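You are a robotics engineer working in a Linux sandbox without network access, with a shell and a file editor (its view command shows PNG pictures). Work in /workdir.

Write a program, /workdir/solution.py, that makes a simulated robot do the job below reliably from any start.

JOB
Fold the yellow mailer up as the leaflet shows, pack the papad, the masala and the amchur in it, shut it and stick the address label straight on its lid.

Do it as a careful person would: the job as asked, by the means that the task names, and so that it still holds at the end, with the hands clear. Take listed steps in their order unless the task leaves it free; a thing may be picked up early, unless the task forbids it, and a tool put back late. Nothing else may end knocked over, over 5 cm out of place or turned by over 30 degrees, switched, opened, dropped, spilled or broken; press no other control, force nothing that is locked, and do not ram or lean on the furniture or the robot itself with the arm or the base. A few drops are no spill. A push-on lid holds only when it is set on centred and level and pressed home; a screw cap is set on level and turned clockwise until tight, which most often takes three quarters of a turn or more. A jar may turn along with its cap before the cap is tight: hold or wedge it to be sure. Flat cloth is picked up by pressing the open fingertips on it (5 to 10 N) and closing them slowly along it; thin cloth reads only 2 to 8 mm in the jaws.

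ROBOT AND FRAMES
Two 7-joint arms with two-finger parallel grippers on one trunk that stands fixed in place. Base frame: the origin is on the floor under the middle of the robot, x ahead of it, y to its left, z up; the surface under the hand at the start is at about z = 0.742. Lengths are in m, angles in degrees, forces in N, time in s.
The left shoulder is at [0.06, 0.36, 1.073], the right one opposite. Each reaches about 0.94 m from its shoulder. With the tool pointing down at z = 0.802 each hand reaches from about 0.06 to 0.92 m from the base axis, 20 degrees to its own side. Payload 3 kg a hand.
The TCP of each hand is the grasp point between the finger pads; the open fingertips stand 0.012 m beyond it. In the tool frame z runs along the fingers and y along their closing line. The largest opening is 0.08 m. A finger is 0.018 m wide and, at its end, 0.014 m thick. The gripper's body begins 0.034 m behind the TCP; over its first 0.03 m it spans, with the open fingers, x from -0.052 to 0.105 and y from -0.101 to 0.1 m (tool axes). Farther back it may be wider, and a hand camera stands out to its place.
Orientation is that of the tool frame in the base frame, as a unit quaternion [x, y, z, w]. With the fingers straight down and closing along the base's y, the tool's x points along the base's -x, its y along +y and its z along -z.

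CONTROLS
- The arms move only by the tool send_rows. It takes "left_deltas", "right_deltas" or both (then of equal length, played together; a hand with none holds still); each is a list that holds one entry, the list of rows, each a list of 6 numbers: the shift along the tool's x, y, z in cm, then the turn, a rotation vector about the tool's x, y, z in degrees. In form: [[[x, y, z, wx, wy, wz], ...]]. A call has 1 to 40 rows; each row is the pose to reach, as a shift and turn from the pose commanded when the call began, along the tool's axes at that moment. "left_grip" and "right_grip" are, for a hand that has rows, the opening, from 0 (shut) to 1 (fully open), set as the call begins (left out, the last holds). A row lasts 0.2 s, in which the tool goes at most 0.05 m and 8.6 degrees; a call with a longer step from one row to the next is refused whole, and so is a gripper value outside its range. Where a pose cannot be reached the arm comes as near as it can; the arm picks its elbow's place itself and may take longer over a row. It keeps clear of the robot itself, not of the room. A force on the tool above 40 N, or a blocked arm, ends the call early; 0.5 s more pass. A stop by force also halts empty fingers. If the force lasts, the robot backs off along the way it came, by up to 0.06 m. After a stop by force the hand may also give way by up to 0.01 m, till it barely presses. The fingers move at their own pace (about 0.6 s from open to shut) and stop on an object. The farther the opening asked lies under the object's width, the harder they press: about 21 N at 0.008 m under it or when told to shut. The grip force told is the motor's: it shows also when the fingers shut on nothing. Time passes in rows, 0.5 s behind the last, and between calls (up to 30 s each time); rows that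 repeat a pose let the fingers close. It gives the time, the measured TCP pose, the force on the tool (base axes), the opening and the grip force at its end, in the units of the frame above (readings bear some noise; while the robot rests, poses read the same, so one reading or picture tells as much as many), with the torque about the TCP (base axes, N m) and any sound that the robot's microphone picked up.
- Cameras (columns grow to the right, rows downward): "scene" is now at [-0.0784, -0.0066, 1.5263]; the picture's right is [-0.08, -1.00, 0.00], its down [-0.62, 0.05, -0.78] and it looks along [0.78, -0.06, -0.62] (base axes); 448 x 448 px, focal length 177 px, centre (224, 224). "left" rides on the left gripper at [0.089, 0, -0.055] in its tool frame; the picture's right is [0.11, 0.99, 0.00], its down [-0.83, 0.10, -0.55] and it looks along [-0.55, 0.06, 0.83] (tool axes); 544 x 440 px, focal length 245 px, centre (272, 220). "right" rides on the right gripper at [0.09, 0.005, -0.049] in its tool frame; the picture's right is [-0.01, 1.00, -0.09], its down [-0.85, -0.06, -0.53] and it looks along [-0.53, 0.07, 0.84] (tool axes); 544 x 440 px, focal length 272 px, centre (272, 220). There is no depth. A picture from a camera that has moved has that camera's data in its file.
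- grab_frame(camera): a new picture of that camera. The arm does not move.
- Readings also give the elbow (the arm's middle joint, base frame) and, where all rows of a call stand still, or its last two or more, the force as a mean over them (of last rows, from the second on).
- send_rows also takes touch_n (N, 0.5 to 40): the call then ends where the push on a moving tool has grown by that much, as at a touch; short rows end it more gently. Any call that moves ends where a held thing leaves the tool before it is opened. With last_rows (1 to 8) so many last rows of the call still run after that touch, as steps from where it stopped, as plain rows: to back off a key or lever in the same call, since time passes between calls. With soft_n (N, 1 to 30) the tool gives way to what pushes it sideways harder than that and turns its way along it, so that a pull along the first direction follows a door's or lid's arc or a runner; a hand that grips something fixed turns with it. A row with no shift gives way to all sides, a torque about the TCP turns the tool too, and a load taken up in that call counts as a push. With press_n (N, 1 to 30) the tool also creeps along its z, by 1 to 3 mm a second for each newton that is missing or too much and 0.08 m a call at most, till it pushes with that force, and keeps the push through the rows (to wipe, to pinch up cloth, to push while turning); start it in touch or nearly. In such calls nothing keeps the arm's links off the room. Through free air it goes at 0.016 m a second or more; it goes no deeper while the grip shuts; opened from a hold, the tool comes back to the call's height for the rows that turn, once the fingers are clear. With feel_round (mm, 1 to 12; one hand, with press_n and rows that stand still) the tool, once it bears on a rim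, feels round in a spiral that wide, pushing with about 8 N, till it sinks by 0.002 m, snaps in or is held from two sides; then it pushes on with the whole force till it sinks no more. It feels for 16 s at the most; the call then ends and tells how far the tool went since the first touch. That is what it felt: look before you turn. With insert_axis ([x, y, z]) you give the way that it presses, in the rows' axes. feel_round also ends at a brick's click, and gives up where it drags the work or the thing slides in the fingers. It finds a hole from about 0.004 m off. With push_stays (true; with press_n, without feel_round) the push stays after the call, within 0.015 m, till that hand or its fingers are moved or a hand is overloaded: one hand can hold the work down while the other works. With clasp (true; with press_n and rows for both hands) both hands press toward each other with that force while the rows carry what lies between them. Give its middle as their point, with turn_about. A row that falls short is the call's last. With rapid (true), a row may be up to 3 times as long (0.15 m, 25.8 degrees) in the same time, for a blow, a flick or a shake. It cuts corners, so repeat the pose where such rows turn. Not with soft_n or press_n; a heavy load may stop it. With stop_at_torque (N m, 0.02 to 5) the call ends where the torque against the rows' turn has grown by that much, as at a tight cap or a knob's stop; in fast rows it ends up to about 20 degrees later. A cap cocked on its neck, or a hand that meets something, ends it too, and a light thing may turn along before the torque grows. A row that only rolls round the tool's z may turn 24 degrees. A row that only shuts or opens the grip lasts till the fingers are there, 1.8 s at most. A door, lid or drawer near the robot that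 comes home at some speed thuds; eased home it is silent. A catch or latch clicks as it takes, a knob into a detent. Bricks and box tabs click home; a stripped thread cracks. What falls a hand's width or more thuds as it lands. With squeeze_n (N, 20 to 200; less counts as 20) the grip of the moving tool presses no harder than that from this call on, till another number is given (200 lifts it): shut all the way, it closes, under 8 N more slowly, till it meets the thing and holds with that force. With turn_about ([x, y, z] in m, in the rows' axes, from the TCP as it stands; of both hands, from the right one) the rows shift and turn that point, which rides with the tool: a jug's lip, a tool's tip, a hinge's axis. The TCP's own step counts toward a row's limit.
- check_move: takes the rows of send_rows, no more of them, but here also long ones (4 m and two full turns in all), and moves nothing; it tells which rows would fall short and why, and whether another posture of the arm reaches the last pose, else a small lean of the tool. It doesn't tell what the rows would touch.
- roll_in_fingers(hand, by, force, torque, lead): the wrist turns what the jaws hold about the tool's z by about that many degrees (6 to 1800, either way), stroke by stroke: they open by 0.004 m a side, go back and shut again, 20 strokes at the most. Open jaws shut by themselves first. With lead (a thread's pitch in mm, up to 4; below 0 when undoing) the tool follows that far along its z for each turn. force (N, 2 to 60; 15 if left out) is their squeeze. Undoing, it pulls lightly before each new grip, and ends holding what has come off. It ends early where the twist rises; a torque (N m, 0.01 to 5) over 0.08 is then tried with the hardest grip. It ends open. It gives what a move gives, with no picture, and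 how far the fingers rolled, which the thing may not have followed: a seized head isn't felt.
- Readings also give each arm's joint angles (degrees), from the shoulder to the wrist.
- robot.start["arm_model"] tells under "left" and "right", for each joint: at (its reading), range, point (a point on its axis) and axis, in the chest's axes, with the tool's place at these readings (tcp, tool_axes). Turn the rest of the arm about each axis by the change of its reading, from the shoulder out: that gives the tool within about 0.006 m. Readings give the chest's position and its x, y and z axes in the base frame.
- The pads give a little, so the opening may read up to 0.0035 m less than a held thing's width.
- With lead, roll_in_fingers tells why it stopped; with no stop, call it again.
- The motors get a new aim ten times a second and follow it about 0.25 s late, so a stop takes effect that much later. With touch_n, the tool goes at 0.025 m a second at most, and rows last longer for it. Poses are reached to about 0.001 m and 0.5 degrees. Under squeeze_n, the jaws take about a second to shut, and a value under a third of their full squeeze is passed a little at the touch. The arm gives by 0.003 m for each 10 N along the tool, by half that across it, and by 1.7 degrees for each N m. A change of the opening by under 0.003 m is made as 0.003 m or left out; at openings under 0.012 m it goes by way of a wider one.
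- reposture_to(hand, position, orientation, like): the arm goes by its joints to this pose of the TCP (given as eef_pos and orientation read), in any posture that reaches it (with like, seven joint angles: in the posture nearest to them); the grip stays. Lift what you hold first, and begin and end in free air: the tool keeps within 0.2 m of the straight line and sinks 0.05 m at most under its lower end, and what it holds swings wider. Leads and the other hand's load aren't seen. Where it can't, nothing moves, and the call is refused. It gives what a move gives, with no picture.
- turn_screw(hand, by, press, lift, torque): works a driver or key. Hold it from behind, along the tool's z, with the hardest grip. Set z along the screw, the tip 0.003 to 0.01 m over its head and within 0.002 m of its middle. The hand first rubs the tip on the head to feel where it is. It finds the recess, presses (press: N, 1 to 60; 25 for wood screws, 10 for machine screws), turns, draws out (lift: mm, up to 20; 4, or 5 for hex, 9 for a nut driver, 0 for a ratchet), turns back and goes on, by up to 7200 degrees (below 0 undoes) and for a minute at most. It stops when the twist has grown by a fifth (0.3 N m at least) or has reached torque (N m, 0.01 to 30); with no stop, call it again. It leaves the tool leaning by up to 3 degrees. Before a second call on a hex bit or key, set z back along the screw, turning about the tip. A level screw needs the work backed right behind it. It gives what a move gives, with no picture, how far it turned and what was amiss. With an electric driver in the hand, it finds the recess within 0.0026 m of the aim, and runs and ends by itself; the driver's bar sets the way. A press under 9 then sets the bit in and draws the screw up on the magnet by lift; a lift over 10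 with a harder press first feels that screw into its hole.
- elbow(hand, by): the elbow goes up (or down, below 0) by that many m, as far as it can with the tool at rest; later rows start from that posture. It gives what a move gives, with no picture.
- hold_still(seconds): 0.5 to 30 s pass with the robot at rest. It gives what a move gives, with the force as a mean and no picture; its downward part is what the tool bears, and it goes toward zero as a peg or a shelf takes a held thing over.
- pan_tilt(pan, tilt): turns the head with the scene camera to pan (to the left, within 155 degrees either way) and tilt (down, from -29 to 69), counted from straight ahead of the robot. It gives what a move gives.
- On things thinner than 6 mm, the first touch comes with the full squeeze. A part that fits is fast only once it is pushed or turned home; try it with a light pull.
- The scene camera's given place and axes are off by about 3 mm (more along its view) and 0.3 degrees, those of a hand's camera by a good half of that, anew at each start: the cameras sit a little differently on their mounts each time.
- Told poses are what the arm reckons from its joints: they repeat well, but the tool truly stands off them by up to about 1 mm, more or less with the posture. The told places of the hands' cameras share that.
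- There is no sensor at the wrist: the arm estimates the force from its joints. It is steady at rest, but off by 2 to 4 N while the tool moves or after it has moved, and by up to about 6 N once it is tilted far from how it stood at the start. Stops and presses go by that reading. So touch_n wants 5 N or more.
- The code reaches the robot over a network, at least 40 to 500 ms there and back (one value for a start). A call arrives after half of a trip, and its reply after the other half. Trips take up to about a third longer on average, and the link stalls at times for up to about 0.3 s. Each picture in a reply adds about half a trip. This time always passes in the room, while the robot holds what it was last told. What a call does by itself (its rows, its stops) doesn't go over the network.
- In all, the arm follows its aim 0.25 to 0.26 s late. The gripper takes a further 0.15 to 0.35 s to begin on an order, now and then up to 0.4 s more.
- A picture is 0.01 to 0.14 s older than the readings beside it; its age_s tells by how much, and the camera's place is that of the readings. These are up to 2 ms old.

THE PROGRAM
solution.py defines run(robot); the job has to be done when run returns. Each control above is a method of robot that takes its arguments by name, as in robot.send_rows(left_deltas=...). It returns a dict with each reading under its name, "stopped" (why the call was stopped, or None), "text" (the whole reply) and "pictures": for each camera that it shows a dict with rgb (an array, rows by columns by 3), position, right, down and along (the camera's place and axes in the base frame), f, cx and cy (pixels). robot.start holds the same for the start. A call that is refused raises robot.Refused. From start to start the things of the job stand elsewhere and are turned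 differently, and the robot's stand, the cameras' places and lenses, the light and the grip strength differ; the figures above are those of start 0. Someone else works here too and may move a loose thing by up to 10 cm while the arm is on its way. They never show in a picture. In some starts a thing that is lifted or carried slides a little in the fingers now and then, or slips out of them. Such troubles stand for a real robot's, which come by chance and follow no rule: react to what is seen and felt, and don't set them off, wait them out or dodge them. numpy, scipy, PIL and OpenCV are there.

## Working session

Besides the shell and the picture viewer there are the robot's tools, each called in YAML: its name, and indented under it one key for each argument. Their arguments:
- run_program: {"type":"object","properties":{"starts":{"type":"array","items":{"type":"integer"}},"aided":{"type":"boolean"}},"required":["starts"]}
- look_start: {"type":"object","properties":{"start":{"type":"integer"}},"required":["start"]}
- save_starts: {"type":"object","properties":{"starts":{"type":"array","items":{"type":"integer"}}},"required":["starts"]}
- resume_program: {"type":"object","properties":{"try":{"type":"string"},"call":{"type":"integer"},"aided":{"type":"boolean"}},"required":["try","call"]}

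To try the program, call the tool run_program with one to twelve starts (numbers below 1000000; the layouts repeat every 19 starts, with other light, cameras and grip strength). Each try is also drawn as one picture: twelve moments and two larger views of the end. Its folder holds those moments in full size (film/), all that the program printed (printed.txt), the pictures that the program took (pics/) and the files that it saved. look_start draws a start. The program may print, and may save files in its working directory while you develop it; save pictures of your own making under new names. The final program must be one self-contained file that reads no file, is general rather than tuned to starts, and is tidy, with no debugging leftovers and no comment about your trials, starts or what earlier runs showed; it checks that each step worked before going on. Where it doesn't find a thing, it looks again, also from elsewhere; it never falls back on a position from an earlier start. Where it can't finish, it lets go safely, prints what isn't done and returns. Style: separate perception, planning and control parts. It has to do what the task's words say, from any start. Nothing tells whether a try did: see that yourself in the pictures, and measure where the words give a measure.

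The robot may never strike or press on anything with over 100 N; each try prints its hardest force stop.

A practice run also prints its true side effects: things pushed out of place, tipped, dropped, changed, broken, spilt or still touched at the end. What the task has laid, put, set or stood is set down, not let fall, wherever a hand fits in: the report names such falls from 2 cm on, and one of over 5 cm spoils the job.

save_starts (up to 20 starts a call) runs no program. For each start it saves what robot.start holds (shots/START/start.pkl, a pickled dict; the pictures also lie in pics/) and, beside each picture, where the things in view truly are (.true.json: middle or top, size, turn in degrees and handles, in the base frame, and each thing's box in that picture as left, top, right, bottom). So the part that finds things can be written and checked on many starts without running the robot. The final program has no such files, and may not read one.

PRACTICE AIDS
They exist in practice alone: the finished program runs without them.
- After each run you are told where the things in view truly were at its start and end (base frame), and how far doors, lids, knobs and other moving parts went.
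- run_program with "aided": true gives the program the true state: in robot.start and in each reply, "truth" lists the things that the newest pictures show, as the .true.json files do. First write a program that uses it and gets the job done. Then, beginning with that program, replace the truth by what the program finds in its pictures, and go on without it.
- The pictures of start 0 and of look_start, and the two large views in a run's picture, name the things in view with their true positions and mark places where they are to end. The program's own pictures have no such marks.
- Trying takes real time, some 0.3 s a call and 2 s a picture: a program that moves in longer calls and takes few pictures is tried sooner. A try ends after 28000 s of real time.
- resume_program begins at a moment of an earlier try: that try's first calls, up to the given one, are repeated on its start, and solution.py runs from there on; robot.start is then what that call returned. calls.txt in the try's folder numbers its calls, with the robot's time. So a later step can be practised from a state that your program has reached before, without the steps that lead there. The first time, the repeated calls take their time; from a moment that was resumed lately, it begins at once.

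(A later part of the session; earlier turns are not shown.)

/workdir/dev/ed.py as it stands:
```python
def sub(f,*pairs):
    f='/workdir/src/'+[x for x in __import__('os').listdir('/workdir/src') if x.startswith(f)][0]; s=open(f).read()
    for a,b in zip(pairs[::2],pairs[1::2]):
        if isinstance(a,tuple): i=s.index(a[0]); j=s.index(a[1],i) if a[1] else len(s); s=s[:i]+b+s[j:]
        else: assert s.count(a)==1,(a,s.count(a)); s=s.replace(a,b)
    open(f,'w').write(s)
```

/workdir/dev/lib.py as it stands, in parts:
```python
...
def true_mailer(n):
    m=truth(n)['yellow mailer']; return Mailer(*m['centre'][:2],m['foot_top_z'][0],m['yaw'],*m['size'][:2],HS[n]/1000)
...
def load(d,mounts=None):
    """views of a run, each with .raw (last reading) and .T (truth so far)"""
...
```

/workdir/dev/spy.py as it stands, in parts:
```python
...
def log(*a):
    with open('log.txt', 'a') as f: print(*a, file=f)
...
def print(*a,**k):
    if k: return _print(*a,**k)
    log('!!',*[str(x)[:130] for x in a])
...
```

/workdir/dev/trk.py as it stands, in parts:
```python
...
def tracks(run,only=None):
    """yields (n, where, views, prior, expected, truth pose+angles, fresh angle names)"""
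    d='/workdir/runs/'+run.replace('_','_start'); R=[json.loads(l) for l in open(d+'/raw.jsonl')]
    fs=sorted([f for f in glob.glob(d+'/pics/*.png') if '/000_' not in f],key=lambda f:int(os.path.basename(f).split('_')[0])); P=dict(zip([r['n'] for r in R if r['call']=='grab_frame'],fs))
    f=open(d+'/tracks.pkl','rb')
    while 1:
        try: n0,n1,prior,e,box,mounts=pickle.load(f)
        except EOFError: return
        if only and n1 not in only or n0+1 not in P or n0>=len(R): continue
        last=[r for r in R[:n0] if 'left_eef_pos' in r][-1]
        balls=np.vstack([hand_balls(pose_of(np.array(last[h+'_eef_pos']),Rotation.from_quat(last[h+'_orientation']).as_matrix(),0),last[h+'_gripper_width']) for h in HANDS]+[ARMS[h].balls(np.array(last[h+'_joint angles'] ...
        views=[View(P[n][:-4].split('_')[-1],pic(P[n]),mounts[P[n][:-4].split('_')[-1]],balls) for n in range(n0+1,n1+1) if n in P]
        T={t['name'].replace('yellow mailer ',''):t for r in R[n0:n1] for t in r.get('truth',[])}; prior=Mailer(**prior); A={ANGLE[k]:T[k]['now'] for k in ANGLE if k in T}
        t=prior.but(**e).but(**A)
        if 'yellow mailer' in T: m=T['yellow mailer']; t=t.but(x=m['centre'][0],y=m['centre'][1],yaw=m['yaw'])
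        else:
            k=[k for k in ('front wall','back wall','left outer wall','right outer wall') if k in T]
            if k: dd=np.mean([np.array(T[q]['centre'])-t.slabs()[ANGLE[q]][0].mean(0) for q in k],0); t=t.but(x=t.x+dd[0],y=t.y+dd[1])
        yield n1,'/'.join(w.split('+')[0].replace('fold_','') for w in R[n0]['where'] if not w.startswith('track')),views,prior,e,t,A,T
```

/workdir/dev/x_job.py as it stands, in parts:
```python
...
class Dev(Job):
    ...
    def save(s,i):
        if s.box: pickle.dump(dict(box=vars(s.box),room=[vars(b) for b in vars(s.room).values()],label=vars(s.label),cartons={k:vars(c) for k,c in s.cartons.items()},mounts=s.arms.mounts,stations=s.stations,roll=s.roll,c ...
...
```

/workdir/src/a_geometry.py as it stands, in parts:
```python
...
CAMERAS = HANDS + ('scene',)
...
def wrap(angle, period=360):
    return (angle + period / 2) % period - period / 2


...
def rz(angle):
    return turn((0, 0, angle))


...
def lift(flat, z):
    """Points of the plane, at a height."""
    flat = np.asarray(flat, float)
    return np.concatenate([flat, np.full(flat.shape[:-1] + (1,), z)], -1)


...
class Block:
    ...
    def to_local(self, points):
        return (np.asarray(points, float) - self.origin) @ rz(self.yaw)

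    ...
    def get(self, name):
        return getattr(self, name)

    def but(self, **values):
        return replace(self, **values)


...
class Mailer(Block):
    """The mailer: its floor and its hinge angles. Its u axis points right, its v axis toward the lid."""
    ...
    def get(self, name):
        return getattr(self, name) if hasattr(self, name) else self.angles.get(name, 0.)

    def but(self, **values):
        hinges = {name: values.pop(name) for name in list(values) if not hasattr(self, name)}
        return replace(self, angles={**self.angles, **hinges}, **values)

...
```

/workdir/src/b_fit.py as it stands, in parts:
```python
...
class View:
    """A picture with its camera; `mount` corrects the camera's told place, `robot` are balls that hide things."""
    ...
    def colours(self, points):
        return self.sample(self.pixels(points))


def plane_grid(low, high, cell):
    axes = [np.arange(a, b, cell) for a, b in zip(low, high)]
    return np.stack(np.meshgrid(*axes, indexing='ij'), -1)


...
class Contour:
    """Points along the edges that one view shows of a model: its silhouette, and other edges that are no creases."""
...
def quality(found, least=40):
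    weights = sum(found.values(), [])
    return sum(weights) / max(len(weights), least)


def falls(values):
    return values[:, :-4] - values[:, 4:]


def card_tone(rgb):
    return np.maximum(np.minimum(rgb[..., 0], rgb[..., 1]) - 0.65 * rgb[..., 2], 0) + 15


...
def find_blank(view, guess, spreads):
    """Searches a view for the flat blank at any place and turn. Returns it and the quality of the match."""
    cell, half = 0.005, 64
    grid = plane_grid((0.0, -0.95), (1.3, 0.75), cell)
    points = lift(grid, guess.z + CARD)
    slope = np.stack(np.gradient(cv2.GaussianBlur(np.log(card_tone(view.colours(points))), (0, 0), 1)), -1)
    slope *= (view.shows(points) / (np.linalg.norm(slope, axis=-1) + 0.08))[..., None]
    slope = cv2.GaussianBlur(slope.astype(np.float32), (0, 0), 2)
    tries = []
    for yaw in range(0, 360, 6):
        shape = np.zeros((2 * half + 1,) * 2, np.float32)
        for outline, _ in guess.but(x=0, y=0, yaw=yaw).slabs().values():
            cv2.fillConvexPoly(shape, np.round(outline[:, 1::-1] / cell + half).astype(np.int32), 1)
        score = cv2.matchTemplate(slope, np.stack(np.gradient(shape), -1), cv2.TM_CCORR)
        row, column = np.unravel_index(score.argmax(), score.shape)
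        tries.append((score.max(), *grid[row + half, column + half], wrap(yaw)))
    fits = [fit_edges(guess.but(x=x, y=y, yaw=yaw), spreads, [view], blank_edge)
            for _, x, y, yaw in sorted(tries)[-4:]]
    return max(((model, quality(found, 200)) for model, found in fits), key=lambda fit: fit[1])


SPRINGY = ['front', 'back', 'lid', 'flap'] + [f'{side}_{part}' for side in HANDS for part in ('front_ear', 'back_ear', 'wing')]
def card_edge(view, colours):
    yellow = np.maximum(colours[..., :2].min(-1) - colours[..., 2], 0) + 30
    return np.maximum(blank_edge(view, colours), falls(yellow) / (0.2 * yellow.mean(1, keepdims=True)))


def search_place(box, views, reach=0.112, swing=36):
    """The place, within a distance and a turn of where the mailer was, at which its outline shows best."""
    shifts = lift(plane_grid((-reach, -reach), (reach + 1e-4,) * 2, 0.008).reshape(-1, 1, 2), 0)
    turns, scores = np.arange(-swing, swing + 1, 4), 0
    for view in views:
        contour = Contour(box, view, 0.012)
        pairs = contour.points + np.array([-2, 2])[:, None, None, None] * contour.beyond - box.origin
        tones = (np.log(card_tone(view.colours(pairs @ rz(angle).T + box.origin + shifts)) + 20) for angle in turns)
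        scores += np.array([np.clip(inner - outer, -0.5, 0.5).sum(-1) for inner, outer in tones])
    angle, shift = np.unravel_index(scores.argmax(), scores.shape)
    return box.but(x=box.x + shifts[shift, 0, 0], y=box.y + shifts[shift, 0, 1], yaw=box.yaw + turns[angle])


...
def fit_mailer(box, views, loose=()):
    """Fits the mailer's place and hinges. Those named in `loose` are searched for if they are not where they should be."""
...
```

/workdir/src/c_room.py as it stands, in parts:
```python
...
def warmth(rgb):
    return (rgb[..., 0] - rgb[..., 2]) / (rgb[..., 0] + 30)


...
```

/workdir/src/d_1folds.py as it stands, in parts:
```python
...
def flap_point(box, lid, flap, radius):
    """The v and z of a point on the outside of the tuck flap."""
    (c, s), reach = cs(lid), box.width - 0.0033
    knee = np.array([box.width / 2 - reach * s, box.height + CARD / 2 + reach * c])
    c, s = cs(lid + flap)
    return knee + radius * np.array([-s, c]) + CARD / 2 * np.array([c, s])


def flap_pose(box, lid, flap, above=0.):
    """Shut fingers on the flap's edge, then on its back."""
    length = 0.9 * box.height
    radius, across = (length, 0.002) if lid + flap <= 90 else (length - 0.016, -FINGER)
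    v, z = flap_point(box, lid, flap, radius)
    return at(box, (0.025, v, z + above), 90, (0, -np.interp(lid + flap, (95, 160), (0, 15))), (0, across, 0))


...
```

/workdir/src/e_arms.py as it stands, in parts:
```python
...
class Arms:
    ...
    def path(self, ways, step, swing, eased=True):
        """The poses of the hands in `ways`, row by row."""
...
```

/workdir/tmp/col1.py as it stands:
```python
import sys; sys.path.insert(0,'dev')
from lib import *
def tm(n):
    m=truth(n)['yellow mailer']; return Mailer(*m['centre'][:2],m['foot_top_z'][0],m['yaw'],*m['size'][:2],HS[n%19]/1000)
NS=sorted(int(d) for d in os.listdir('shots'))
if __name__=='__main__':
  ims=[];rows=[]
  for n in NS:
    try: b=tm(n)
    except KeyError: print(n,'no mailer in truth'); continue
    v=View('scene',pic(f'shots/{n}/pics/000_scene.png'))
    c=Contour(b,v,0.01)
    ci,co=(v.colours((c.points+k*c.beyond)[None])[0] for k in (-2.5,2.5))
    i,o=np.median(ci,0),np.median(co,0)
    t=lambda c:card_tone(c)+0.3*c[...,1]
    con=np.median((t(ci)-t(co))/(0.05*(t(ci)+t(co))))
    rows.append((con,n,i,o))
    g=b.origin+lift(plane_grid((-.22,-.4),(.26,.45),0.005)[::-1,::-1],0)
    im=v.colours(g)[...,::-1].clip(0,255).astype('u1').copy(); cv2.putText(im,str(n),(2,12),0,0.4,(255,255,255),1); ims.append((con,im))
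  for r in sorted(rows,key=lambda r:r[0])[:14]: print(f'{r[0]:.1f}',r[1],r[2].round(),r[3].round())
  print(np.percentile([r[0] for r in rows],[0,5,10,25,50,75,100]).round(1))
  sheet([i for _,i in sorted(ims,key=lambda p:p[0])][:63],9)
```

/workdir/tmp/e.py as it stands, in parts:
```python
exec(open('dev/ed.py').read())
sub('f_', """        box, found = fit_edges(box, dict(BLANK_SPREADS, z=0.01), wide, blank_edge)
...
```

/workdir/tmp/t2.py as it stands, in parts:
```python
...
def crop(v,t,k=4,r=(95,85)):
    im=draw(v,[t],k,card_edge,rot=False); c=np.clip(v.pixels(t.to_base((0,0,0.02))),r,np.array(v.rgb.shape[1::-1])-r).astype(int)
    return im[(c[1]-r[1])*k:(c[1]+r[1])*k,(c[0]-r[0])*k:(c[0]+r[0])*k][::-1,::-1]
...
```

```bash
cd /workdir && cat dev/trkeval.py; cat dev/surv.py; cat > tmp/col2.py <<'P'
import sys; sys.path.insert(0,'tmp')
from col1 import *
tones={'old':lambda c:card_tone(c)+0.3*c[...,1],'G':lambda c:c[...,1]+15,'G-.3B':lambda c:c[...,1]-0.3*c[...,2]+15,'G-.15B':lambda c:c[...,1]-0.15*c[...,2]+15,'Y':lambda c:c@(.3,.59,.11)+15,'G+.3B':lambda c:c[...,1]+0.3*c[...,2]+15}
res={k:[] for k in tones}; ids=[]
fs=[(n,f'shots/{n}/pics/000_{c}.png') for n in NS for c in CAMERAS]+[(79,f) for f in glob.glob('runs/082_start79/pics/00[5-7]*.png')]
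for n,f in fs:
    b=tm(n); v=View(f[:-4].split('_')[-1],pic(f)); c=Contour(b,v,0.01)
    if len(c.start)<60: continue
    ci,co=(v.colours((c.points+k*c.beyond)[None])[0] for k in (-2.,2.)); ids.append((n,v.camera))
    for k,t in tones.items(): res[k].append(np.percentile((t(ci)-t(co))/(0.05*(t(ci)+t(co))),40))
for k,r in res.items(): print(k,np.percentile(r,[0,1,3,10,50,90]).round(1),[ids[i] for i in np.argsort(r)[:6]])
P
OMP_NUM_THREADS=1 python3 tmp/col2.py
```

```text
"""chain evaluation: trkeval.py run [n...]; env TH"""
exec(open('/workdir/dev/trk.py').read())
TH=float(os.environ.get('TH',1.6))
for run in sys.argv[1].split(','):
  b=last=None; E=[];t0=time.time()
  for n,w,views,prior,e,t,A,T in tracks(run,[int(a) for a in sys.argv[2:]]):
    if b is None or sys.argv[2:]: b=prior
    elif np.linalg.norm(prior.origin-last.origin)>0.004 or abs(wrap(prior.yaw-last.yaw))>2: b=b.but(x=prior.x,y=prior.y,yaw=prior.yaw)
    b,q=follow_mailer(b.but(**e),views); last=t
    d=t.to_local(b.origin)*1000; y=wrap(b.yaw-t.yaw); E.append((*d[:2],y,q))
    bad=[f'{short(k)}={b.get(k):.0f}/{A[k]:.0f}' for k in A if abs(b.get(k)-A[k])>(5 if k in SPRINGY else 18)]
    if bad or max(abs(d[0]),abs(d[1]),abs(y)*1.5)>TH or q<0.6: print(' ',n,w[:12],f'{d[0]:.1f},{d[1]:.1f},{y:.1f} q{q:.2f}',*bad)
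  E=np.array(E); print(run,len(E),'mean',E.mean(0).round(2),'sd',E.std(0).round(2),f'{(time.time()-t0)/len(E):.1f}s')
exec(open('/workdir/dev/lib.py').read())
for d in sorted(glob.glob('/workdir/runs/'+sys.argv[1]+'_*')):
    n=int(d.split('start')[-1])%19; print(n,diff(Mailer(**pickle.load(open(d+'/state1.pkl','rb'))['box']),true_mailer(n)))
old [-0.2  0.8  2.3  4.3  6.4  8.8] [(79, 'right'), (1078, 'right'), (79, 'right'), (79, 'left'), (1078, 'scene'), (1078, 'left')]
G [2.4 2.9 3.5 4.6 6.6 7.9] [(1011, 'scene'), (11, 'scene'), (1015, 'scene'), (1087, 'scene'), (1078, 'scene'), (1053, 'scene')]
G-.3B [1.7 1.9 2.8 4.4 6.4 8.2] [(1078, 'right'), (79, 'left'), (79, 'right'), (79, 'right'), (1078, 'scene'), (1011, 'scene')]
G-.15B [2.2 2.7 3.3 4.5 6.5 8. ] [(1011, 'scene'), (79, 'left'), (1078, 'scene'), (11, 'scene'), (1015, 'scene'), (1078, 'right')]
Y [2.3 2.6 3.1 4.  5.9 6.9] [(1087, 'scene'), (1011, 'scene'), (11, 'scene'), (1078, 'scene'), (1015, 'scene'), (1063, 'scene')]
G+.3B [2.4 3.1 4.  4.9 6.6 7.8] [(11, 'scene'), (1011, 'scene'), (1087, 'scene'), (1015, 'scene'), (1063, 'scene'), (1053, 'scene')]
```

```bash
cd /workdir && cp -r src src_bak_082 && cat > tmp/ab.py <<'P'
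exec(open('/workdir/dev/trk.py').read())
mode=sys.argv[1]
if mode=='new':
    def card_tone(rgb): return rgb[...,1]+15
    def blank_edge(view,colours):
        tone=card_tone(colours); return falls(tone)/(0.1*tone.mean(1,keepdims=True))
out=[]; rng=np.random.default_rng(0)
for run in sys.argv[2].split(','):
  for n,w,views,prior,e,t,A,T in tracks(run):
    if 'yellow mailer' not in T: continue
    b,found=fit_mailer(prior.but(**e) if 'drag' not in w else t,views,e); q=quality(found,150)
    d=t.to_local(b.origin)*1000; y=wrap(b.yaw-t.yaw)
    a=rng.uniform(0,6.28); s=search_place(t.but(x=t.x+.07*np.cos(a),y=t.y+.07*np.sin(a),yaw=t.yaw+rng.uniform(-20,20)),views)
    out.append((run,n,w,np.hypot(*d[:2]),abs(y),q,np.linalg.norm(s.origin-t.origin)*1000,abs(wrap(s.yaw-t.yaw)),{k:b.get(k)-A[k] for k in A if k in SPRINGY}))
pickle.dump(out,open(f'tmp/ab_{mode}.pkl','wb'))
P
R=082_57,082_58,082_70,082_73,082_74,082_75,082_76,082_77,082_78,080_67,080_68,080_69
(OMP_NUM_THREADS=1 python3 tmp/ab.py old $R > tmp/ab_old.txt 2>&1 &) ; (OMP_NUM_THREADS=1 python3 tmp/ab.py new $R > tmp/ab_new.txt 2>&1 &) ; python3 dev/calls.py 082_70 505 523 lr | cut -c1-200; grep -n -B1 -A22 "^def flap_pose" src/d_1folds.py; grep -n -A14 "^def wall_hold" src/d_1folds.py
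```

```text
L/2 85.9 W/2 52.7 H 55.3
506 hold_wall+2 l:-104.0,-33.7,54.9 F-2,3,2 w80.0/0 r:230.4,-40.6,120.6 F1,0,1 w80.0/0 b=90 f=91 lbe=90 li=100 llw=89 lo=90 lt=79 rlw=89 rt=93
507 bear+9 l:-103.9,-33.5,52.8 F-0,3,2 w80.0/0 r:230.6,-40.7,120.5 F1,0,1 w80.0/0
508 bear+9 l:-104.1,-33.4,50.9 F-0,3,4 w80.0/0 r:230.6,-40.7,120.5 F1,0,1 w80.0/0 ro=90
509 bear+9 l:-103.9,-33.2,50.6 F-2,2,9 w80.0/0 r:230.6,-40.8,120.6 F1,0,1 w80.0/0
510 hold_wall+4 l:-103.6,-32.2,50.3 F-2,0,9 w80.0/0 r:230.6,-40.8,120.6 F1,0,0 w80.0/0
511 bear+9 l:-103.5,-32.0,49.9 F-4,-0,15 w80.0/0 r:230.6,-41.0,120.7 F1,0,1 w80.0/0
512 bear+9 l:-103.5,-31.9,49.6 F-4,-1,20 w80.0/0 r:230.6,-41.0,120.8 F1,0,1 w80.0/0
516 fold_flap+4 l:-104.0,-32.8,49.5 F-5,-1,20 w80.0/0 r:24.6,50.1,213.8 F1,0,-0 w0.0/29 lfe=90
517 fold_flap+5 l:-104.0,-32.8,49.5 F-4,-0,20 w80.0/0 r:25.2,50.3,206.1 F2,0,1 w0.0/29
518 fold_flap+6 l:-103.9,-32.8,49.5 F-4,0,20 w80.0/0 r:24.7,-21.6,114.6 F2,-0,5 w0.0/30 l=-8 tf=76
519 wait+1 l:-103.9,-32.8,49.5 F-4,0,20 w80.0/0 r:24.8,-21.6,114.2 F2,0,4 w0.0/29
520 fold_flap+9 l:-103.8,-32.7,49.5 F-4,0,20 w80.0/0 r:24.8,-25.2,180.5 F1,0,0 w0.0/29 l=-1 tf=44
521 fold_flap+10 l:-103.8,-32.7,49.5 F-3,0,20 w80.0/0 r:25.1,-25.0,210.1 F0,0,-0 w0.0/29
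522 leave_wall+1 l:-230.3,-39.5,120.4 F-1,1,1 w80.0/0 r:24.9,-24.7,210.4 F2,1,0 w0.0/29
523 watch+6 l:-182.3,-8.8,270.1 F-0,-0,-1 w80.0/0 r:175.5,-50.3,269.8 F-0,0,0 w79.6/0 ri=86
191-
192:def flap_pose(box, lid, flap, above=0.):
193-    """Shut fingers on the flap's edge, then on its back."""
194-    length = 0.9 * box.height
195-    radius, across = (length, 0.002) if lid + flap <= 90 else (length - 0.016, -FINGER)
196-    v, z = flap_point(box, lid, flap, radius)
197-    return at(box, (0.025, v, z + above), 90, (0, -np.interp(lid + flap, (95, 160), (0, 15))), (0, across, 0))
198-
199-
200-def flap_way(box, *corners):
201-    return [flap_pose(box, *values) for values in between(corners, (0.2, 0.1))]
202-
203-
204-def knee_pose(box, lid, flap, opening):
205-    """The jaws astride the crease between lid and flap, the near pad on the flap."""
206-    v, z = flap_point(box, lid, flap, 0.032)
207-    return at(box, (0, v, z), 90, (0, -np.interp(lid, (25, 65), (0, 25))), (0, opening / 2, 0))
208-
209-
210-def knee_ways(box, wide, narrow):
211-    """From where lid and flap rest: bends the flap under with wide jaws, then lowers the lid with narrow ones."""
212-    rest = max(box.get('lid') - 2, 9), min(box.get('flap'), 76)
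213-    bent = np.interp(rest[0], (9, 53), (19, 55))
214-    return ([knee_pose(box, *angles, wide) for angles in np.linspace(rest, (bent, 117), 8)],
66:def wall_hold(box, hand, u, back=10, aside=16, twist=30):
67-    """One finger on the top edge of the front wall, the hand leaning out of the way."""
68-    s, v = SIGN[hand], -box.width / 2 - min(box.height * cs(box.get('front'))[0] + 0.002, 0.007)
69-    return at(box, (s * u, v, box.height), s * twist, (s * aside, -back), (0, s * JAWS / 2, 0))
70-
71-
72-def pry_pose(box, hinge, out, twist, opening, angle, radius, z=0.):
73-    """The back of a finger against a panel's free edge, `radius` from its hinge."""
74-    (c, s), out = cs(angle), np.array(out, float)
75-    point = (*(hinge + out * (radius * c + CARD / 2 * s)), CARD / 2 * (1 - c) + radius * s + z)
76-    return at(box, point, twist, -out, (0, -opening / 2 - FINGER, 0))
77-
78-
79-def front_pry(box):
80-    return (lambda *where: pry_pose(box, (0.035, -box.width / 2), (0, -1), 90, JAWS, *where)), box.height - 0.0015
```

```bash
cd /workdir && cat > tmp/fl1.sh <<'P'
for r in "$@"; do d=runs/${r/_/_start}; n=$(python3 -c "
import json
print([r['n'] for r in map(json.loads,open('$d/raw.jsonl')) if r['where'][:1] and r['where'][0].startswith('fold_flap') and r['call']=='send_rows'][0])"); echo "-- $r $(grep -A3 '^== 17' $d/log.txt | tail -2 | cut -d' ' -f3-6| tr '\n' '|')"; python3 dev/calls.py $r $((n+1)) $((n+2)) r | cut -c1-110; done
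P
bash tmp/fl1.sh 080_70 082_70 082_57 082_58 082_73 082_74 082_75 082_78 080_67 080_68; sed -n 183,192p src/d_1folds.py; rm -f tmp/a.png; python3 - <<'P'
from PIL import Image
import glob
d='runs/082_start70/pics/'
fs=[f for n in (513,514,515,524,525,526) for f in glob.glob(d+f'{n}_*.png')]
o=Image.new('RGB',(544*3,448*2))
for k,f in enumerate(fs):
    i=Image.open(f); i=i if 'scene' in f else i.rotate(180)
    if 'scene' in f: i=i.crop((144,120,304,280)).resize((448,448),3)
    o.paste(i,(k%3*544,k//3*448))
o.save('tmp/a.png'); print(fs)
P
```

```text
-- 080_70 -1.0,-0.8,-0.4 q0.68 li=1/-4 lr=83/90|-0.3,0.3,-0.4 q0.71 li=8/10 fl=75/77|
L/2 85.8 W/2 52.7 H 55.3
522 fold_flap+5 r:24.1,50.7,206.8 F1,1,3 w0.0/31 f=91 lbe=89 lfe=90 li=96 llw=89 lo=90 lt=83 rlw=90
523 fold_flap+6 r:24.4,-21.5,113.8 F1,-1,4 w0.0/32 l=20 rt=94 tf=126
-- 082_70 -0.3,-0.5,0.2 q0.64 lr=79/90 li=100/90|-0.9,-0.1,0.7 q0.56 li=-1/11 fl=44/25|
L/2 85.9 W/2 52.7 H 55.3
517 fold_flap+5 r:25.2,50.3,206.1 F2,0,1 w0.0/29 b=90 f=91 lbe=90 lfe=90 li=100 llw=89 lo=90 lt=79 rlw=89
518 fold_flap+6 r:24.7,-21.6,114.6 F2,-0,5 w0.0/30 l=-8 rt=93 tf=76
-- 082_57 -0.6,-0.2,0.0 q0.63 li=2/-2 lr=86/90|0.1,0.0,0.2 q0.67 li=5/6 fl=76/79|
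L/2 94.6 W/2 52.8 H 63.2
489 fold_flap+5 r:24.8,50.3,222.4 F2,-0,4 w0.0/22 b=90 f=91 lbe=90 lfe=90 li=94 llw=92 lo=90 lt=86 l=2 rlw=92
490 fold_flap+6 r:24.3,-24.3,115.0 F3,-1,6 w0.0/21 l=19 rt=82 tf=128
-- 082_58 -0.7,-0.5,0.0 q0.60|-0.3,0.6,0.2 q0.71 li=9/10 fl=77/81|
L/2 88.1 W/2 54.9 H 63.8
482 fold_flap+5 r:24.6,52.6,227.2 F2,0,4 w0.0/25 f=91 lbe=90 lfe=90 li=93 llw=94 lo=90 lt=86 l=3 rlw=93
483 fold_flap+6 r:25.3,-23.8,118.1 F2,0,5 w0.0/25 l=23 rt=94 tf=130
-- 082_73 0.0,-0.4,-0.3 q0.67|-0.6,0.3,-0.4 q0.75 li=9/10 fl=75/79|
L/2 81.7 W/2 56.1 H 58.5
451 fold_flap+5 r:25.1,53.3,219.3 F0,1,2 w0.0/24 f=91 lbe=90 lfe=90 li=91 llw=92 lo=90 lt=88 l=4 rlw=91
452 fold_flap+6 r:24.7,-22.4,119.9 F1,-0,3 w0.0/24 l=23 rt=88 tf=127
-- 082_74 -1.1,-1.1,-0.3 q0.61 li=2/-2 lr=79/90|0.3,-0.8,-0.1 q0.62 li=7/7 fl=76/79|
L/2 91.4 W/2 55.3 H 57.7
502 fold_flap+5 r:25.0,53.2,217.4 F-0,1,4 w0.0/18 f=91 lbe=90 lfe=90 li=100 llw=92 lo=90 lt=79 l=2 rlw=92
503 fold_flap+6 r:24.3,-22.4,118.8 F-2,-2,3 w0.0/19 l=20 rt=89 tf=128
-- 082_75 -0.5,-1.0,-0.2 q0.64|-0.1,-0.3,0.0 q0.72 li=8/9 fl=73/76|
L/2 82.1 W/2 53.0 H 53.8
479 fold_flap+5 r:25.2,51.4,204.9 F-0,1,3 w0.0/28 b=90 f=91 lbe=89 lfe=90 li=92 llw=91 lo=90 lt=87 l=2 rlw=92
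480 fold_flap+6 r:24.2,-21.4,113.9 F-0,-1,3 w0.0/29 l=19 rt=93 tf=125
-- 082_78 -1.5,0.4,0.2 q0.68 lr=80/90 li=100/90|-1.4,1.1,0.3 q0.74 li=8/8 fl=75/78|
L/2 95.5 W/2 50.7 H 54.0
489 fold_flap+5 r:24.3,48.9,200.0 F1,1,1 w0.0/25 f=91 lbe=89 lfe=89 li=100 llw=88 lo=90 lt=80 rlw=90
490 fold_flap+6 r:24.9,-21.2,109.7 F-0,1,4 w0.0/25 l=20 rt=94 tf=127
-- 080_67 -1.0,-0.1,-0.2 q0.64 lr=79/90 li=100/90|-1.3,0.7,0.9 q0.63 li=5/7 fl=74/76|
L/2 85.3 W/2 54.9 H 61.1
485 fold_flap+5 r:24.9,52.3,221.3 F1,-1,-1 w0.0/24 b=90 f=91 lbe=90 lfe=90 li=100 llw=92 lo=90 lt=79 l=3 rlw=9
486 fold_flap+6 r:24.1,-23.9,117.9 F1,-1,3 w0.0/24 l=17 rt=94 tf=125
-- 080_68 -1.1,-0.3,-0.3 q0.64 rr=84/90|-0.5,-0.5,0.4 q0.66 li=8/9 fl=76/79|
L/2 87.2 W/2 53.2 H 56.0
495 fold_flap+5 r:24.7,51.2,209.7 F2,1,6 w0.0/22 b=90 f=91 lbe=90 lfe=90 li=92 llw=91 lo=90 lt=87 l=2 rlw=92
496 fold_flap+6 r:24.3,-22.1,114.4 F1,-0,5 w0.0/21 l=21 rt=84 tf=128

def flap_point(box, lid, flap, radius):
    """The v and z of a point on the outside of the tuck flap."""
    (c, s), reach = cs(lid), box.width - 0.0033
    knee = np.array([box.width / 2 - reach * s, box.height + CARD / 2 + reach * c])
    c, s = cs(lid + flap)
    return knee + radius * np.array([-s, c]) + CARD / 2 * np.array([c, s])


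def flap_pose(box, lid, flap, above=0.):
[]
```

View /workdir/tmp/a.png

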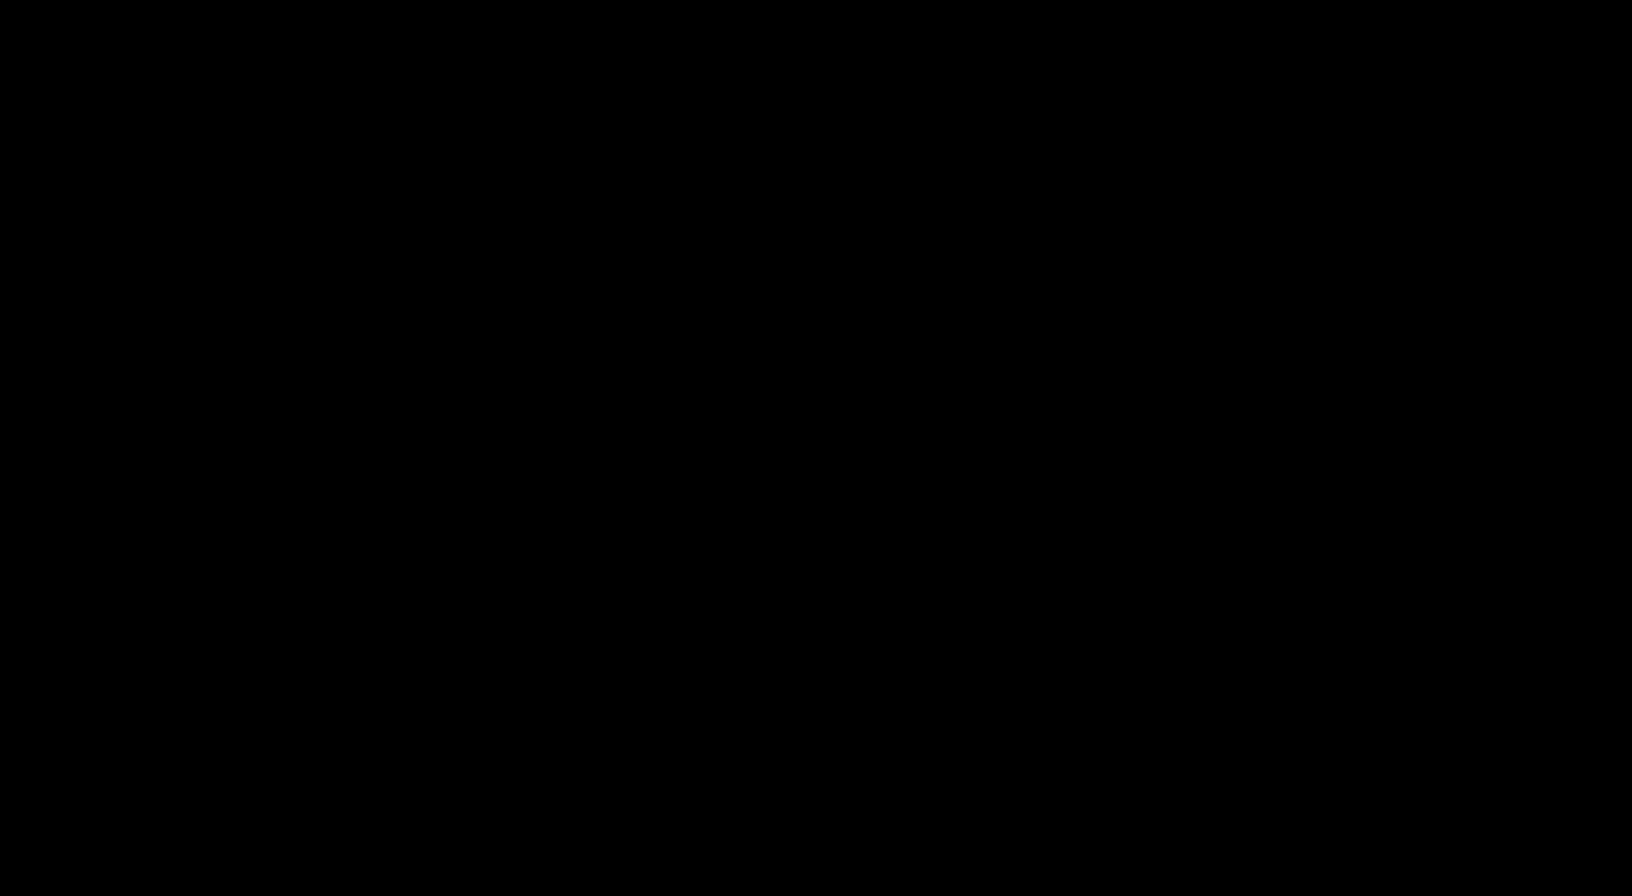

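```bash
cd /workdir && cat > tmp/fl2.py <<'P'
exec(open('/workdir/dev/trk.py').read())
for d in sorted(glob.glob('runs/07[2-9]_*')+glob.glob('runs/08[0-9]_*')):
    if d[5:8]<sys.argv[1] or not os.path.exists(d+'/state17.pkl'): continue
    R=[json.loads(l) for l in open(d+'/raw.jsonl')]
    I=[i for i,r in enumerate(R) if r['where'][:1] and r['where'][0].startswith('fold_flap') and r['call']=='send_rows']
    if len(I)<3: continue
    f=open(d+'/tracks.pkl','rb')
    try:
        while 1:
            t=pickle.load(f)
            if t[1]<=R[I[0]]['n']: b=Mailer(**t[4])
    except EOFError: pass
    n=int(d.split('start')[1]); tb=true_mailer(n%19); o=f'{d[5:].replace("start",""):7} dW{(b.width-tb.width)*1000:+.1f} dH{(b.height-tb.height)*1000:+.1f}'
    for k,i in enumerate(I[:3]):
        T={t['name'].replace('yellow mailer ',''):t for t in R[i].get('truth',[])}
        g=lambda k:T[k]['now'] if k in T else np.nan
        o+=f" | b{g('back wall'):.1f} l{g('lid'):.1f} f{g('tuck flap'):.1f}"
        if k<2: o+=f" lag{(R[i]['right_eef_pos'][2]-flap_pose(b,2,0,(0.005,-0.003)[k])[2])*1000:.1f}"
        if k==0 and 'tuck flap' in T: o+=f" top{(T['tuck flap']['foot_top_z'][1]-b.z-flap_point(b,0,0,0.9*b.height)[1])*1000:+.1f}"
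    print(o)
P
OMP_NUM_THREADS=1 python3 tmp/fl2.py 073
```

```text
Traceback (most recent call last):
  File "/workdir/tmp/fl2.py", line 19, in <module>
    if k==0 and 'tuck flap' in T: o+=f" top{(T['tuck flap']['foot_top_z'][1]-b.z-flap_point(b,0,0,0.9*b.height)[1])*1000:+.1f}"
                                             ~~~~~~~~~~~~~~^^^^^^^^^^^^^^
KeyError: 'foot_top_z'
```

```bash
cd /workdir && sed -i "s/T\['tuck flap'\]\['foot_top_z'\]\[1\]-b.z-flap_point(b,0,0,0.9\*b.height)/T['tuck flap']['centre'][2]-b.z-flap_point(b,0,0,0.45*b.height)/; s/ top{/ mid{/" tmp/fl2.py; OMP_NUM_THREADS=1 python3 tmp/fl2.py 074 | grep -v nan
```

```text
(no output)
```

```bash
cd /workdir && OMP_NUM_THREADS=1 python3 tmp/fl2.py 074 | grep -v "^079" | sed 's/ bnan//g'
```

```text
074_28  dW+0.9 dH+1.3 | b89.4 l3.6 f-0.0 lag-0.4 mid-2.2 | b89.4 l3.5 f-0.0 lag1.0 | l22.9 f128.0
074_32  dW-0.1 dH+0.1 | l1.1 f0.0 lag0.3 mid-1.7 | l1.2 f0.0 lag2.1 | l20.4 f127.3
074_34  dW-0.4 dH-0.2 | l2.0 f0.0 lag-0.1 mid-1.0 | l2.2 f0.0 lag1.4 | l24.1 f125.8
074_38  dW+0.5 dH+0.1 | b89.7 l2.3 f0.0 lag-1.0 mid-2.4 | b89.7 l2.3 f-0.0 lag1.6 | l21.1 f128.8
074_39  dW+0.7 dH-0.1 | l3.4 f-0.0 lag0.1 mid-1.2 | l3.3 f-0.0 lag1.0 | l23.5 f128.4
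074_4   dW+1.1 dH+0.5 | l2.4 f-0.0 lag0.5 mid-2.1 | l2.5 f-0.0 lag1.6 | l21.2 f128.5
074_44  dW+1.0 dH+0.0 | l-1.1 f-0.0 lag0.5 mid-1.3 | l-1.0 f-0.0 lag1.3 | l15.8 f126.5
074_46  dW+0.1 dH-0.2 | b89.7 l2.9 f0.0 lag0.3 mid-2.2 | b89.7 l3.0 f0.0 lag0.6 | l19.8 f124.8
074_50  dW+1.0 dH+0.1 | b89.7 l-0.8 f-0.0 lag-0.0 mid-1.5 | b89.7 l-0.7 f-0.0 lag0.7 | l18.7 f126.7
074_54  dW-0.1 dH+1.4 | l3.6 f-0.0 lag0.7 mid-0.9 | l3.4 f-0.0 lag1.9 | l24.3 f129.9
074_56  dW+0.4 dH+0.9 | b89.7 l2.4 f0.0 lag0.2 mid-1.1 | b89.7 l2.6 f0.0 lag1.1 | l21.7 f125.2
080_57  dW+0.7 dH+0.2 | b88.7 l-0.7 f-0.0 lag0.1 mid-2.1 | b88.7 l-0.8 f-0.0 lag1.0 | l-1.0 f90.1
080_67  dW+0.9 dH+0.1 | b89.7 l2.8 f-0.0 lag0.3 mid-3.7 | b89.7 l2.8 f-0.0 lag0.2 | l16.8 f125.1
080_68  dW+0.4 dH+1.0 | b89.5 l2.7 f0.0 lag0.5 mid-0.9 | b89.5 l2.5 f0.0 lag1.7 | l20.9 f127.7
080_69  dW+1.1 dH+0.1 | l-0.9 f0.0 lag0.1 mid-1.2 | l-0.7 f0.0 lag0.6 | l19.9 f125.9
080_70  dW+0.3 dH+0.3 | l0.9 f0.0 lag-0.4 mid-2.3 | l0.8 f0.0 lag1.0 | l19.8 f126.5
082_57  dW+0.6 dH+0.2 | b89.6 l2.0 f0.0 lag0.3 mid-1.9 | b89.6 l2.1 f-0.1 lag1.5 | l19.2 f127.6
082_58  dW+0.8 dH-0.2 | l3.5 f-0.0 lag0.1 mid-1.6 | l3.4 f-0.0 lag0.9 | l23.0 f129.7
082_70  dW+0.4 dH+0.3 | b89.9 l-0.6 f0.0 lag-0.2 mid-2.3 | b89.9 l-0.6 f0.0 lag0.1 | l-7.6 f76.2
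082_73  dW+0.2 dH+1.5 | l3.7 f-0.0 lag0.2 mid-1.7 | l3.8 f-0.0 lag0.9 | l23.1 f127.4
082_74  dW+0.6 dH-0.3 | l2.1 f0.0 lag-0.1 mid-0.6 | l2.1 f-0.0 lag2.0 | l20.2 f127.5
082_75  dW+0.0 dH+0.8 | b89.5 l2.4 f0.0 lag-0.2 mid-0.6 | b89.5 l2.2 f0.0 lag1.6 | l19.4 f125.3
082_76  dW+0.7 dH+0.3 | b89.7 l-1.0 f0.0 lag0.3 mid-2.1 | b89.7 l-1.0 f0.0 lag1.1 | l15.4 f127.3
082_77  dW+0.6 dH-0.2 | l3.1 f-0.0 lag0.3 mid-1.1 | l3.1 f-0.0 lag1.3 | l23.0 f128.4
082_78  dW+0.5 dH+0.0 | l-0.6 f-0.0 lag-0.5 mid-1.2 | l-0.7 f-0.0 lag0.7 | l19.7 f126.8
```

```bash
cd /workdir && cat > tmp/ab2.py <<'P'
import pickle,numpy as np,sys
D={m:pickle.load(open(f'tmp/ab_{m}.pkl','rb')) for m in sys.argv[1:]}
for m,d in D.items():
    a=np.array([r[3:8] for r in d]); print(m,len(d))
    for k,nm in enumerate(('pos','yaw','q','spos','syaw')): print('  ',nm,np.percentile(a[:,k],[0,1,10,50,90,99,100]).round(2))
    e=np.abs([v for r in d for v in r[8].values()]); print('   ang',np.percentile(e,[50,90,99,99.9,100]).round(1),' search misses',((a[:,3]>16)|(a[:,4]>9)).sum())
P
sleep 420; cat tmp/ab_old.txt tmp/ab_new.txt; ls tmp/ab_*.pkl; python3 tmp/ab2.py old new
```

```text
tmp/ab_new.pkl
tmp/ab_old.pkl
old 575
   pos [0.03 0.09 0.3  0.78 1.43 2.05 2.7 ]
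   yaw [0.   0.01 0.05 0.28 0.52 0.77 0.87]
   q [0.54 0.58 0.64 0.72 0.85 0.93 0.94]
   spos [ 1.24  1.5   2.09  4.22  7.17 14.71 99.77]
   syaw [1.000e-02 3.000e-02 2.400e-01 1.110e+00 2.640e+00 4.440e+00 1.304e+01]
   ang [ 0.6  1.9  4.1 11.6 18.7]  search misses 6
new 575
   pos [0.04 0.08 0.28 0.77 1.41 2.15 2.83]
   yaw [0.   0.01 0.06 0.28 0.52 0.77 0.91]
   q [0.54 0.57 0.64 0.73 0.86 0.93 0.94]
   spos [  1.24   1.5    2.04   4.71   7.82  48.39 192.07]
   syaw [1.000e-02 3.000e-02 2.500e-01 1.140e+00 2.800e+00 7.340e+00 2.748e+01]
   ang [ 0.6  2.   4.3 13.  16.2]  search misses 14
```

```bash
cd /workdir && cat > tmp/ab3.py <<'P'
exec(open('/workdir/dev/trk.py').read())
yel=lambda c:np.maximum(c[...,:2].min(-1)-c[...,2],0)
old=lambda c:np.maximum(c[...,:2].min(-1)-.65*c[...,2],0)+35
def con(t,c,k=.5): t=np.log(t(c)); return np.clip(t[0]-t[1],-k,k)
G=lambda c:c[...,1]+35; Y=lambda c:yel(c)+30
V={'old':lambda c:con(old,c),'G':lambda c:con(G,c),'G-.25':lambda c:con(lambda c:np.maximum(c[...,1]-.25*c[...,2],0)+35,c),'G+Y':lambda c:con(G,c)+con(Y,c),'max':lambda c:np.maximum(con(G,c),con(Y,c)),'2G+Y':lambda c:2*con(G,c)+con(Y,c),
 'warm':lambda c:np.maximum(con(G,c),con(Y,c))*(warmth(c[0])>0.2),'warm3':lambda c:np.maximum(con(G,c,.3),con(Y,c,.3))*(warmth(c[0])>0.2)}
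def search(box, views, reach=0.112, swing=36):
    shifts = lift(plane_grid((-reach, -reach), (reach + 1e-4,) * 2, 0.008).reshape(-1, 1, 2), 0)
    turns = np.arange(-swing, swing + 1, 4); S={k:0 for k in V}
    for view in views:
        contour = Contour(box, view, 0.012)
        pairs = contour.points + np.array([-2, 2])[:, None, None, None] * contour.beyond - box.origin
        C=[view.colours(pairs @ rz(angle).T + box.origin + shifts) for angle in turns]
        for k in V: S[k]=S[k]+np.array([V[k](c).sum(-1) for c in C])
    for k,scores in S.items():
        angle, shift = np.unravel_index(scores.argmax(), scores.shape)
        yield k,box.but(x=box.x + shifts[shift, 0, 0], y=box.y + shifts[shift, 0, 1], yaw=box.yaw + turns[angle])
rng=np.random.default_rng(0); M={k:[] for k in V}; N=0
for run in sys.argv[1].split(','):
  for n,w,views,prior,e,t,A,T in tracks(run):
    if 'yellow mailer' not in T: continue
    a=rng.uniform(0,6.28); N+=1
    for k,s in search(t.but(x=t.x+.07*np.cos(a),y=t.y+.07*np.sin(a),yaw=t.yaw+rng.uniform(-20,20)),views):
        if np.linalg.norm(s.origin-t.origin)>.016 or abs(wrap(s.yaw-t.yaw))>9: M[k].append(f'{run}:{n}')
print(N)
for k in M: print(k,len(M[k]),M[k][:5])
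P
export OMP_NUM_THREADS=1; time (python3 tmp/ab3.py 082_57,082_58,082_70,082_73,082_74,082_75 > tmp/o1.txt & python3 tmp/ab3.py 082_76,082_77,082_78,080_67,080_68,080_69 > tmp/o2.txt; wait); cat tmp/o1.txt tmp/o2.txt
```

```text
Still running in the background as job /tmp/bash_jobs.1000/c029ec684fff (pid 19825).
```

```bash
cd /workdir && cat tmp/o1.txt tmp/o2.txt
```

```text
291
old 3 ['082_57:123', '082_73:94', '082_74:500']
G 9 ['082_57:123', '082_57:460', '082_73:94', '082_74:142', '082_74:485']
G-.25 7 ['082_57:123', '082_57:460', '082_73:94', '082_74:142', '082_74:491']
G+Y 1 ['082_57:123']
max 3 ['082_57:123', '082_74:142', '082_74:491']
2G+Y 2 ['082_57:123', '082_74:500']
warm 1 ['082_57:123']
warm3 3 ['082_57:123', '082_74:491', '082_74:500']
284
old 6 ['082_76:123', '082_77:292', '082_77:333', '082_77:452', '082_78:109']
G 5 ['082_76:123', '082_76:466', '080_68:341', '080_68:466', '080_68:493']
G-.25 3 ['082_76:123', '080_68:466', '080_68:493']
G+Y 8 ['082_76:123', '082_77:233', '082_77:292', '082_77:333', '082_77:356']
max 1 ['080_68:135']
2G+Y 3 ['082_76:123', '082_77:292', '082_77:333']
warm 1 ['080_68:135']
warm3 1 ['080_68:135']
```

```bash
cd /workdir && cat dev/ed.py; python3 - <<'P'
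exec(open('dev/ed.py').read())
sub('b_','''def card_tone(rgb):
    return np.maximum(np.minimum(rgb[..., 0], rgb[..., 1]) - 0.65 * rgb[..., 2], 0) + 15


def blank_edge(view, colours):
    tone = card_tone(colours) + 0.3 * colours[..., 1]
''','''def brightness(rgb):
    return rgb[..., 1] + 15


def yellowness(rgb):
    return np.maximum(rgb[..., :2].min(-1) - rgb[..., 2], 0) + 30


def blank_edge(view, colours):
    tone = brightness(colours)
''','np.log(card_tone(view.colours(points)))','np.log(brightness(view.colours(points)))',
'''    yellow = np.maximum(colours[..., :2].min(-1) - colours[..., 2], 0) + 30
    return np.maximum(blank_edge(view, colours), falls(yellow) / (0.2 * yellow.mean(1, keepdims=True)))
''','''    tone = yellowness(colours)
    return np.maximum(blank_edge(view, colours), falls(tone) / (0.2 * tone.mean(1, keepdims=True)))


def card_contrast(inner, outer):
    """Card is brighter than the table, and yellower than all else."""
    ratio = np.maximum((brightness(inner) + 20) / (brightness(outer) + 20), yellowness(inner) / yellowness(outer))
    return np.clip(np.log(ratio), -0.5, 0.5)
''','''        tones = (np.log(card_tone(view.colours(pairs @ rz(angle).T + box.origin + shifts)) + 20) for angle in turns)
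        scores += np.array([np.clip(inner - outer, -0.5, 0.5).sum(-1) for inner, outer in tones])
''','''        scores += np.array([card_contrast(*view.colours(pairs @ rz(angle).T + box.origin + shifts)).sum(-1) for angle in turns])
''')
P
cat > tmp/col3.py <<'P'
import sys; sys.path.insert(0,'tmp')
from col1 import *
U=Mailer(0, 0, 0.742, 0, 0.178, 0.107, 0.058); S=dict(x=0.03, y=0.03, yaw=8, length=0.015, width=0.006, height=0.005)
k=int(sys.argv[1]); Q=[]
fs=[(n,f'shots/{n}/pics/000_scene.png') for n in NS]+[(int(f.split('start')[1].split('/')[0])%19,f) for f in sorted(glob.glob('runs/08[02]_start*/pics/00[5-7]*.png'))]
for n,f in fs[k::2]:
    t=tm(n); v=View(f[:-4].split('_')[-1],pic(f)); b,q=find_blank(v,U,S); d=np.linalg.norm(b.origin-t.origin)*1000; y=wrap(b.yaw-t.yaw); Q.append(q)
    if q<0.7 or d>25 or abs(y)>3: print(n,f[:34],f'q{q:.2f} d{d:.0f} y{y:.0f}')
print(len(Q),np.percentile(Q,[0,10,50]).round(2))
P
export OMP_NUM_THREADS=1; time (python3 tmp/col3.py 0 > tmp/o1.txt & python3 tmp/col3.py 1 > tmp/o2.txt; wait); cat tmp/o1.txt tmp/o2.txt
```

```text
def sub(f,*pairs):
    f='/workdir/src/'+[x for x in __import__('os').listdir('/workdir/src') if x.startswith(f)][0]; s=open(f).read()
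    for a,b in zip(pairs[::2],pairs[1::2]):
        if isinstance(a,tuple): i=s.index(a[0]); j=s.index(a[1],i) if a[1] else len(s); s=s[:i]+b+s[j:]
        else: assert s.count(a)==1,(a,s.count(a)); s=s.replace(a,b)
    open(f,'w').write(s)
81 [0.83 0.9  0.94]
80 [0.77 0.89 0.94]
real	0m52.038s
user	1m40.570s
sys	0m0.188s
```

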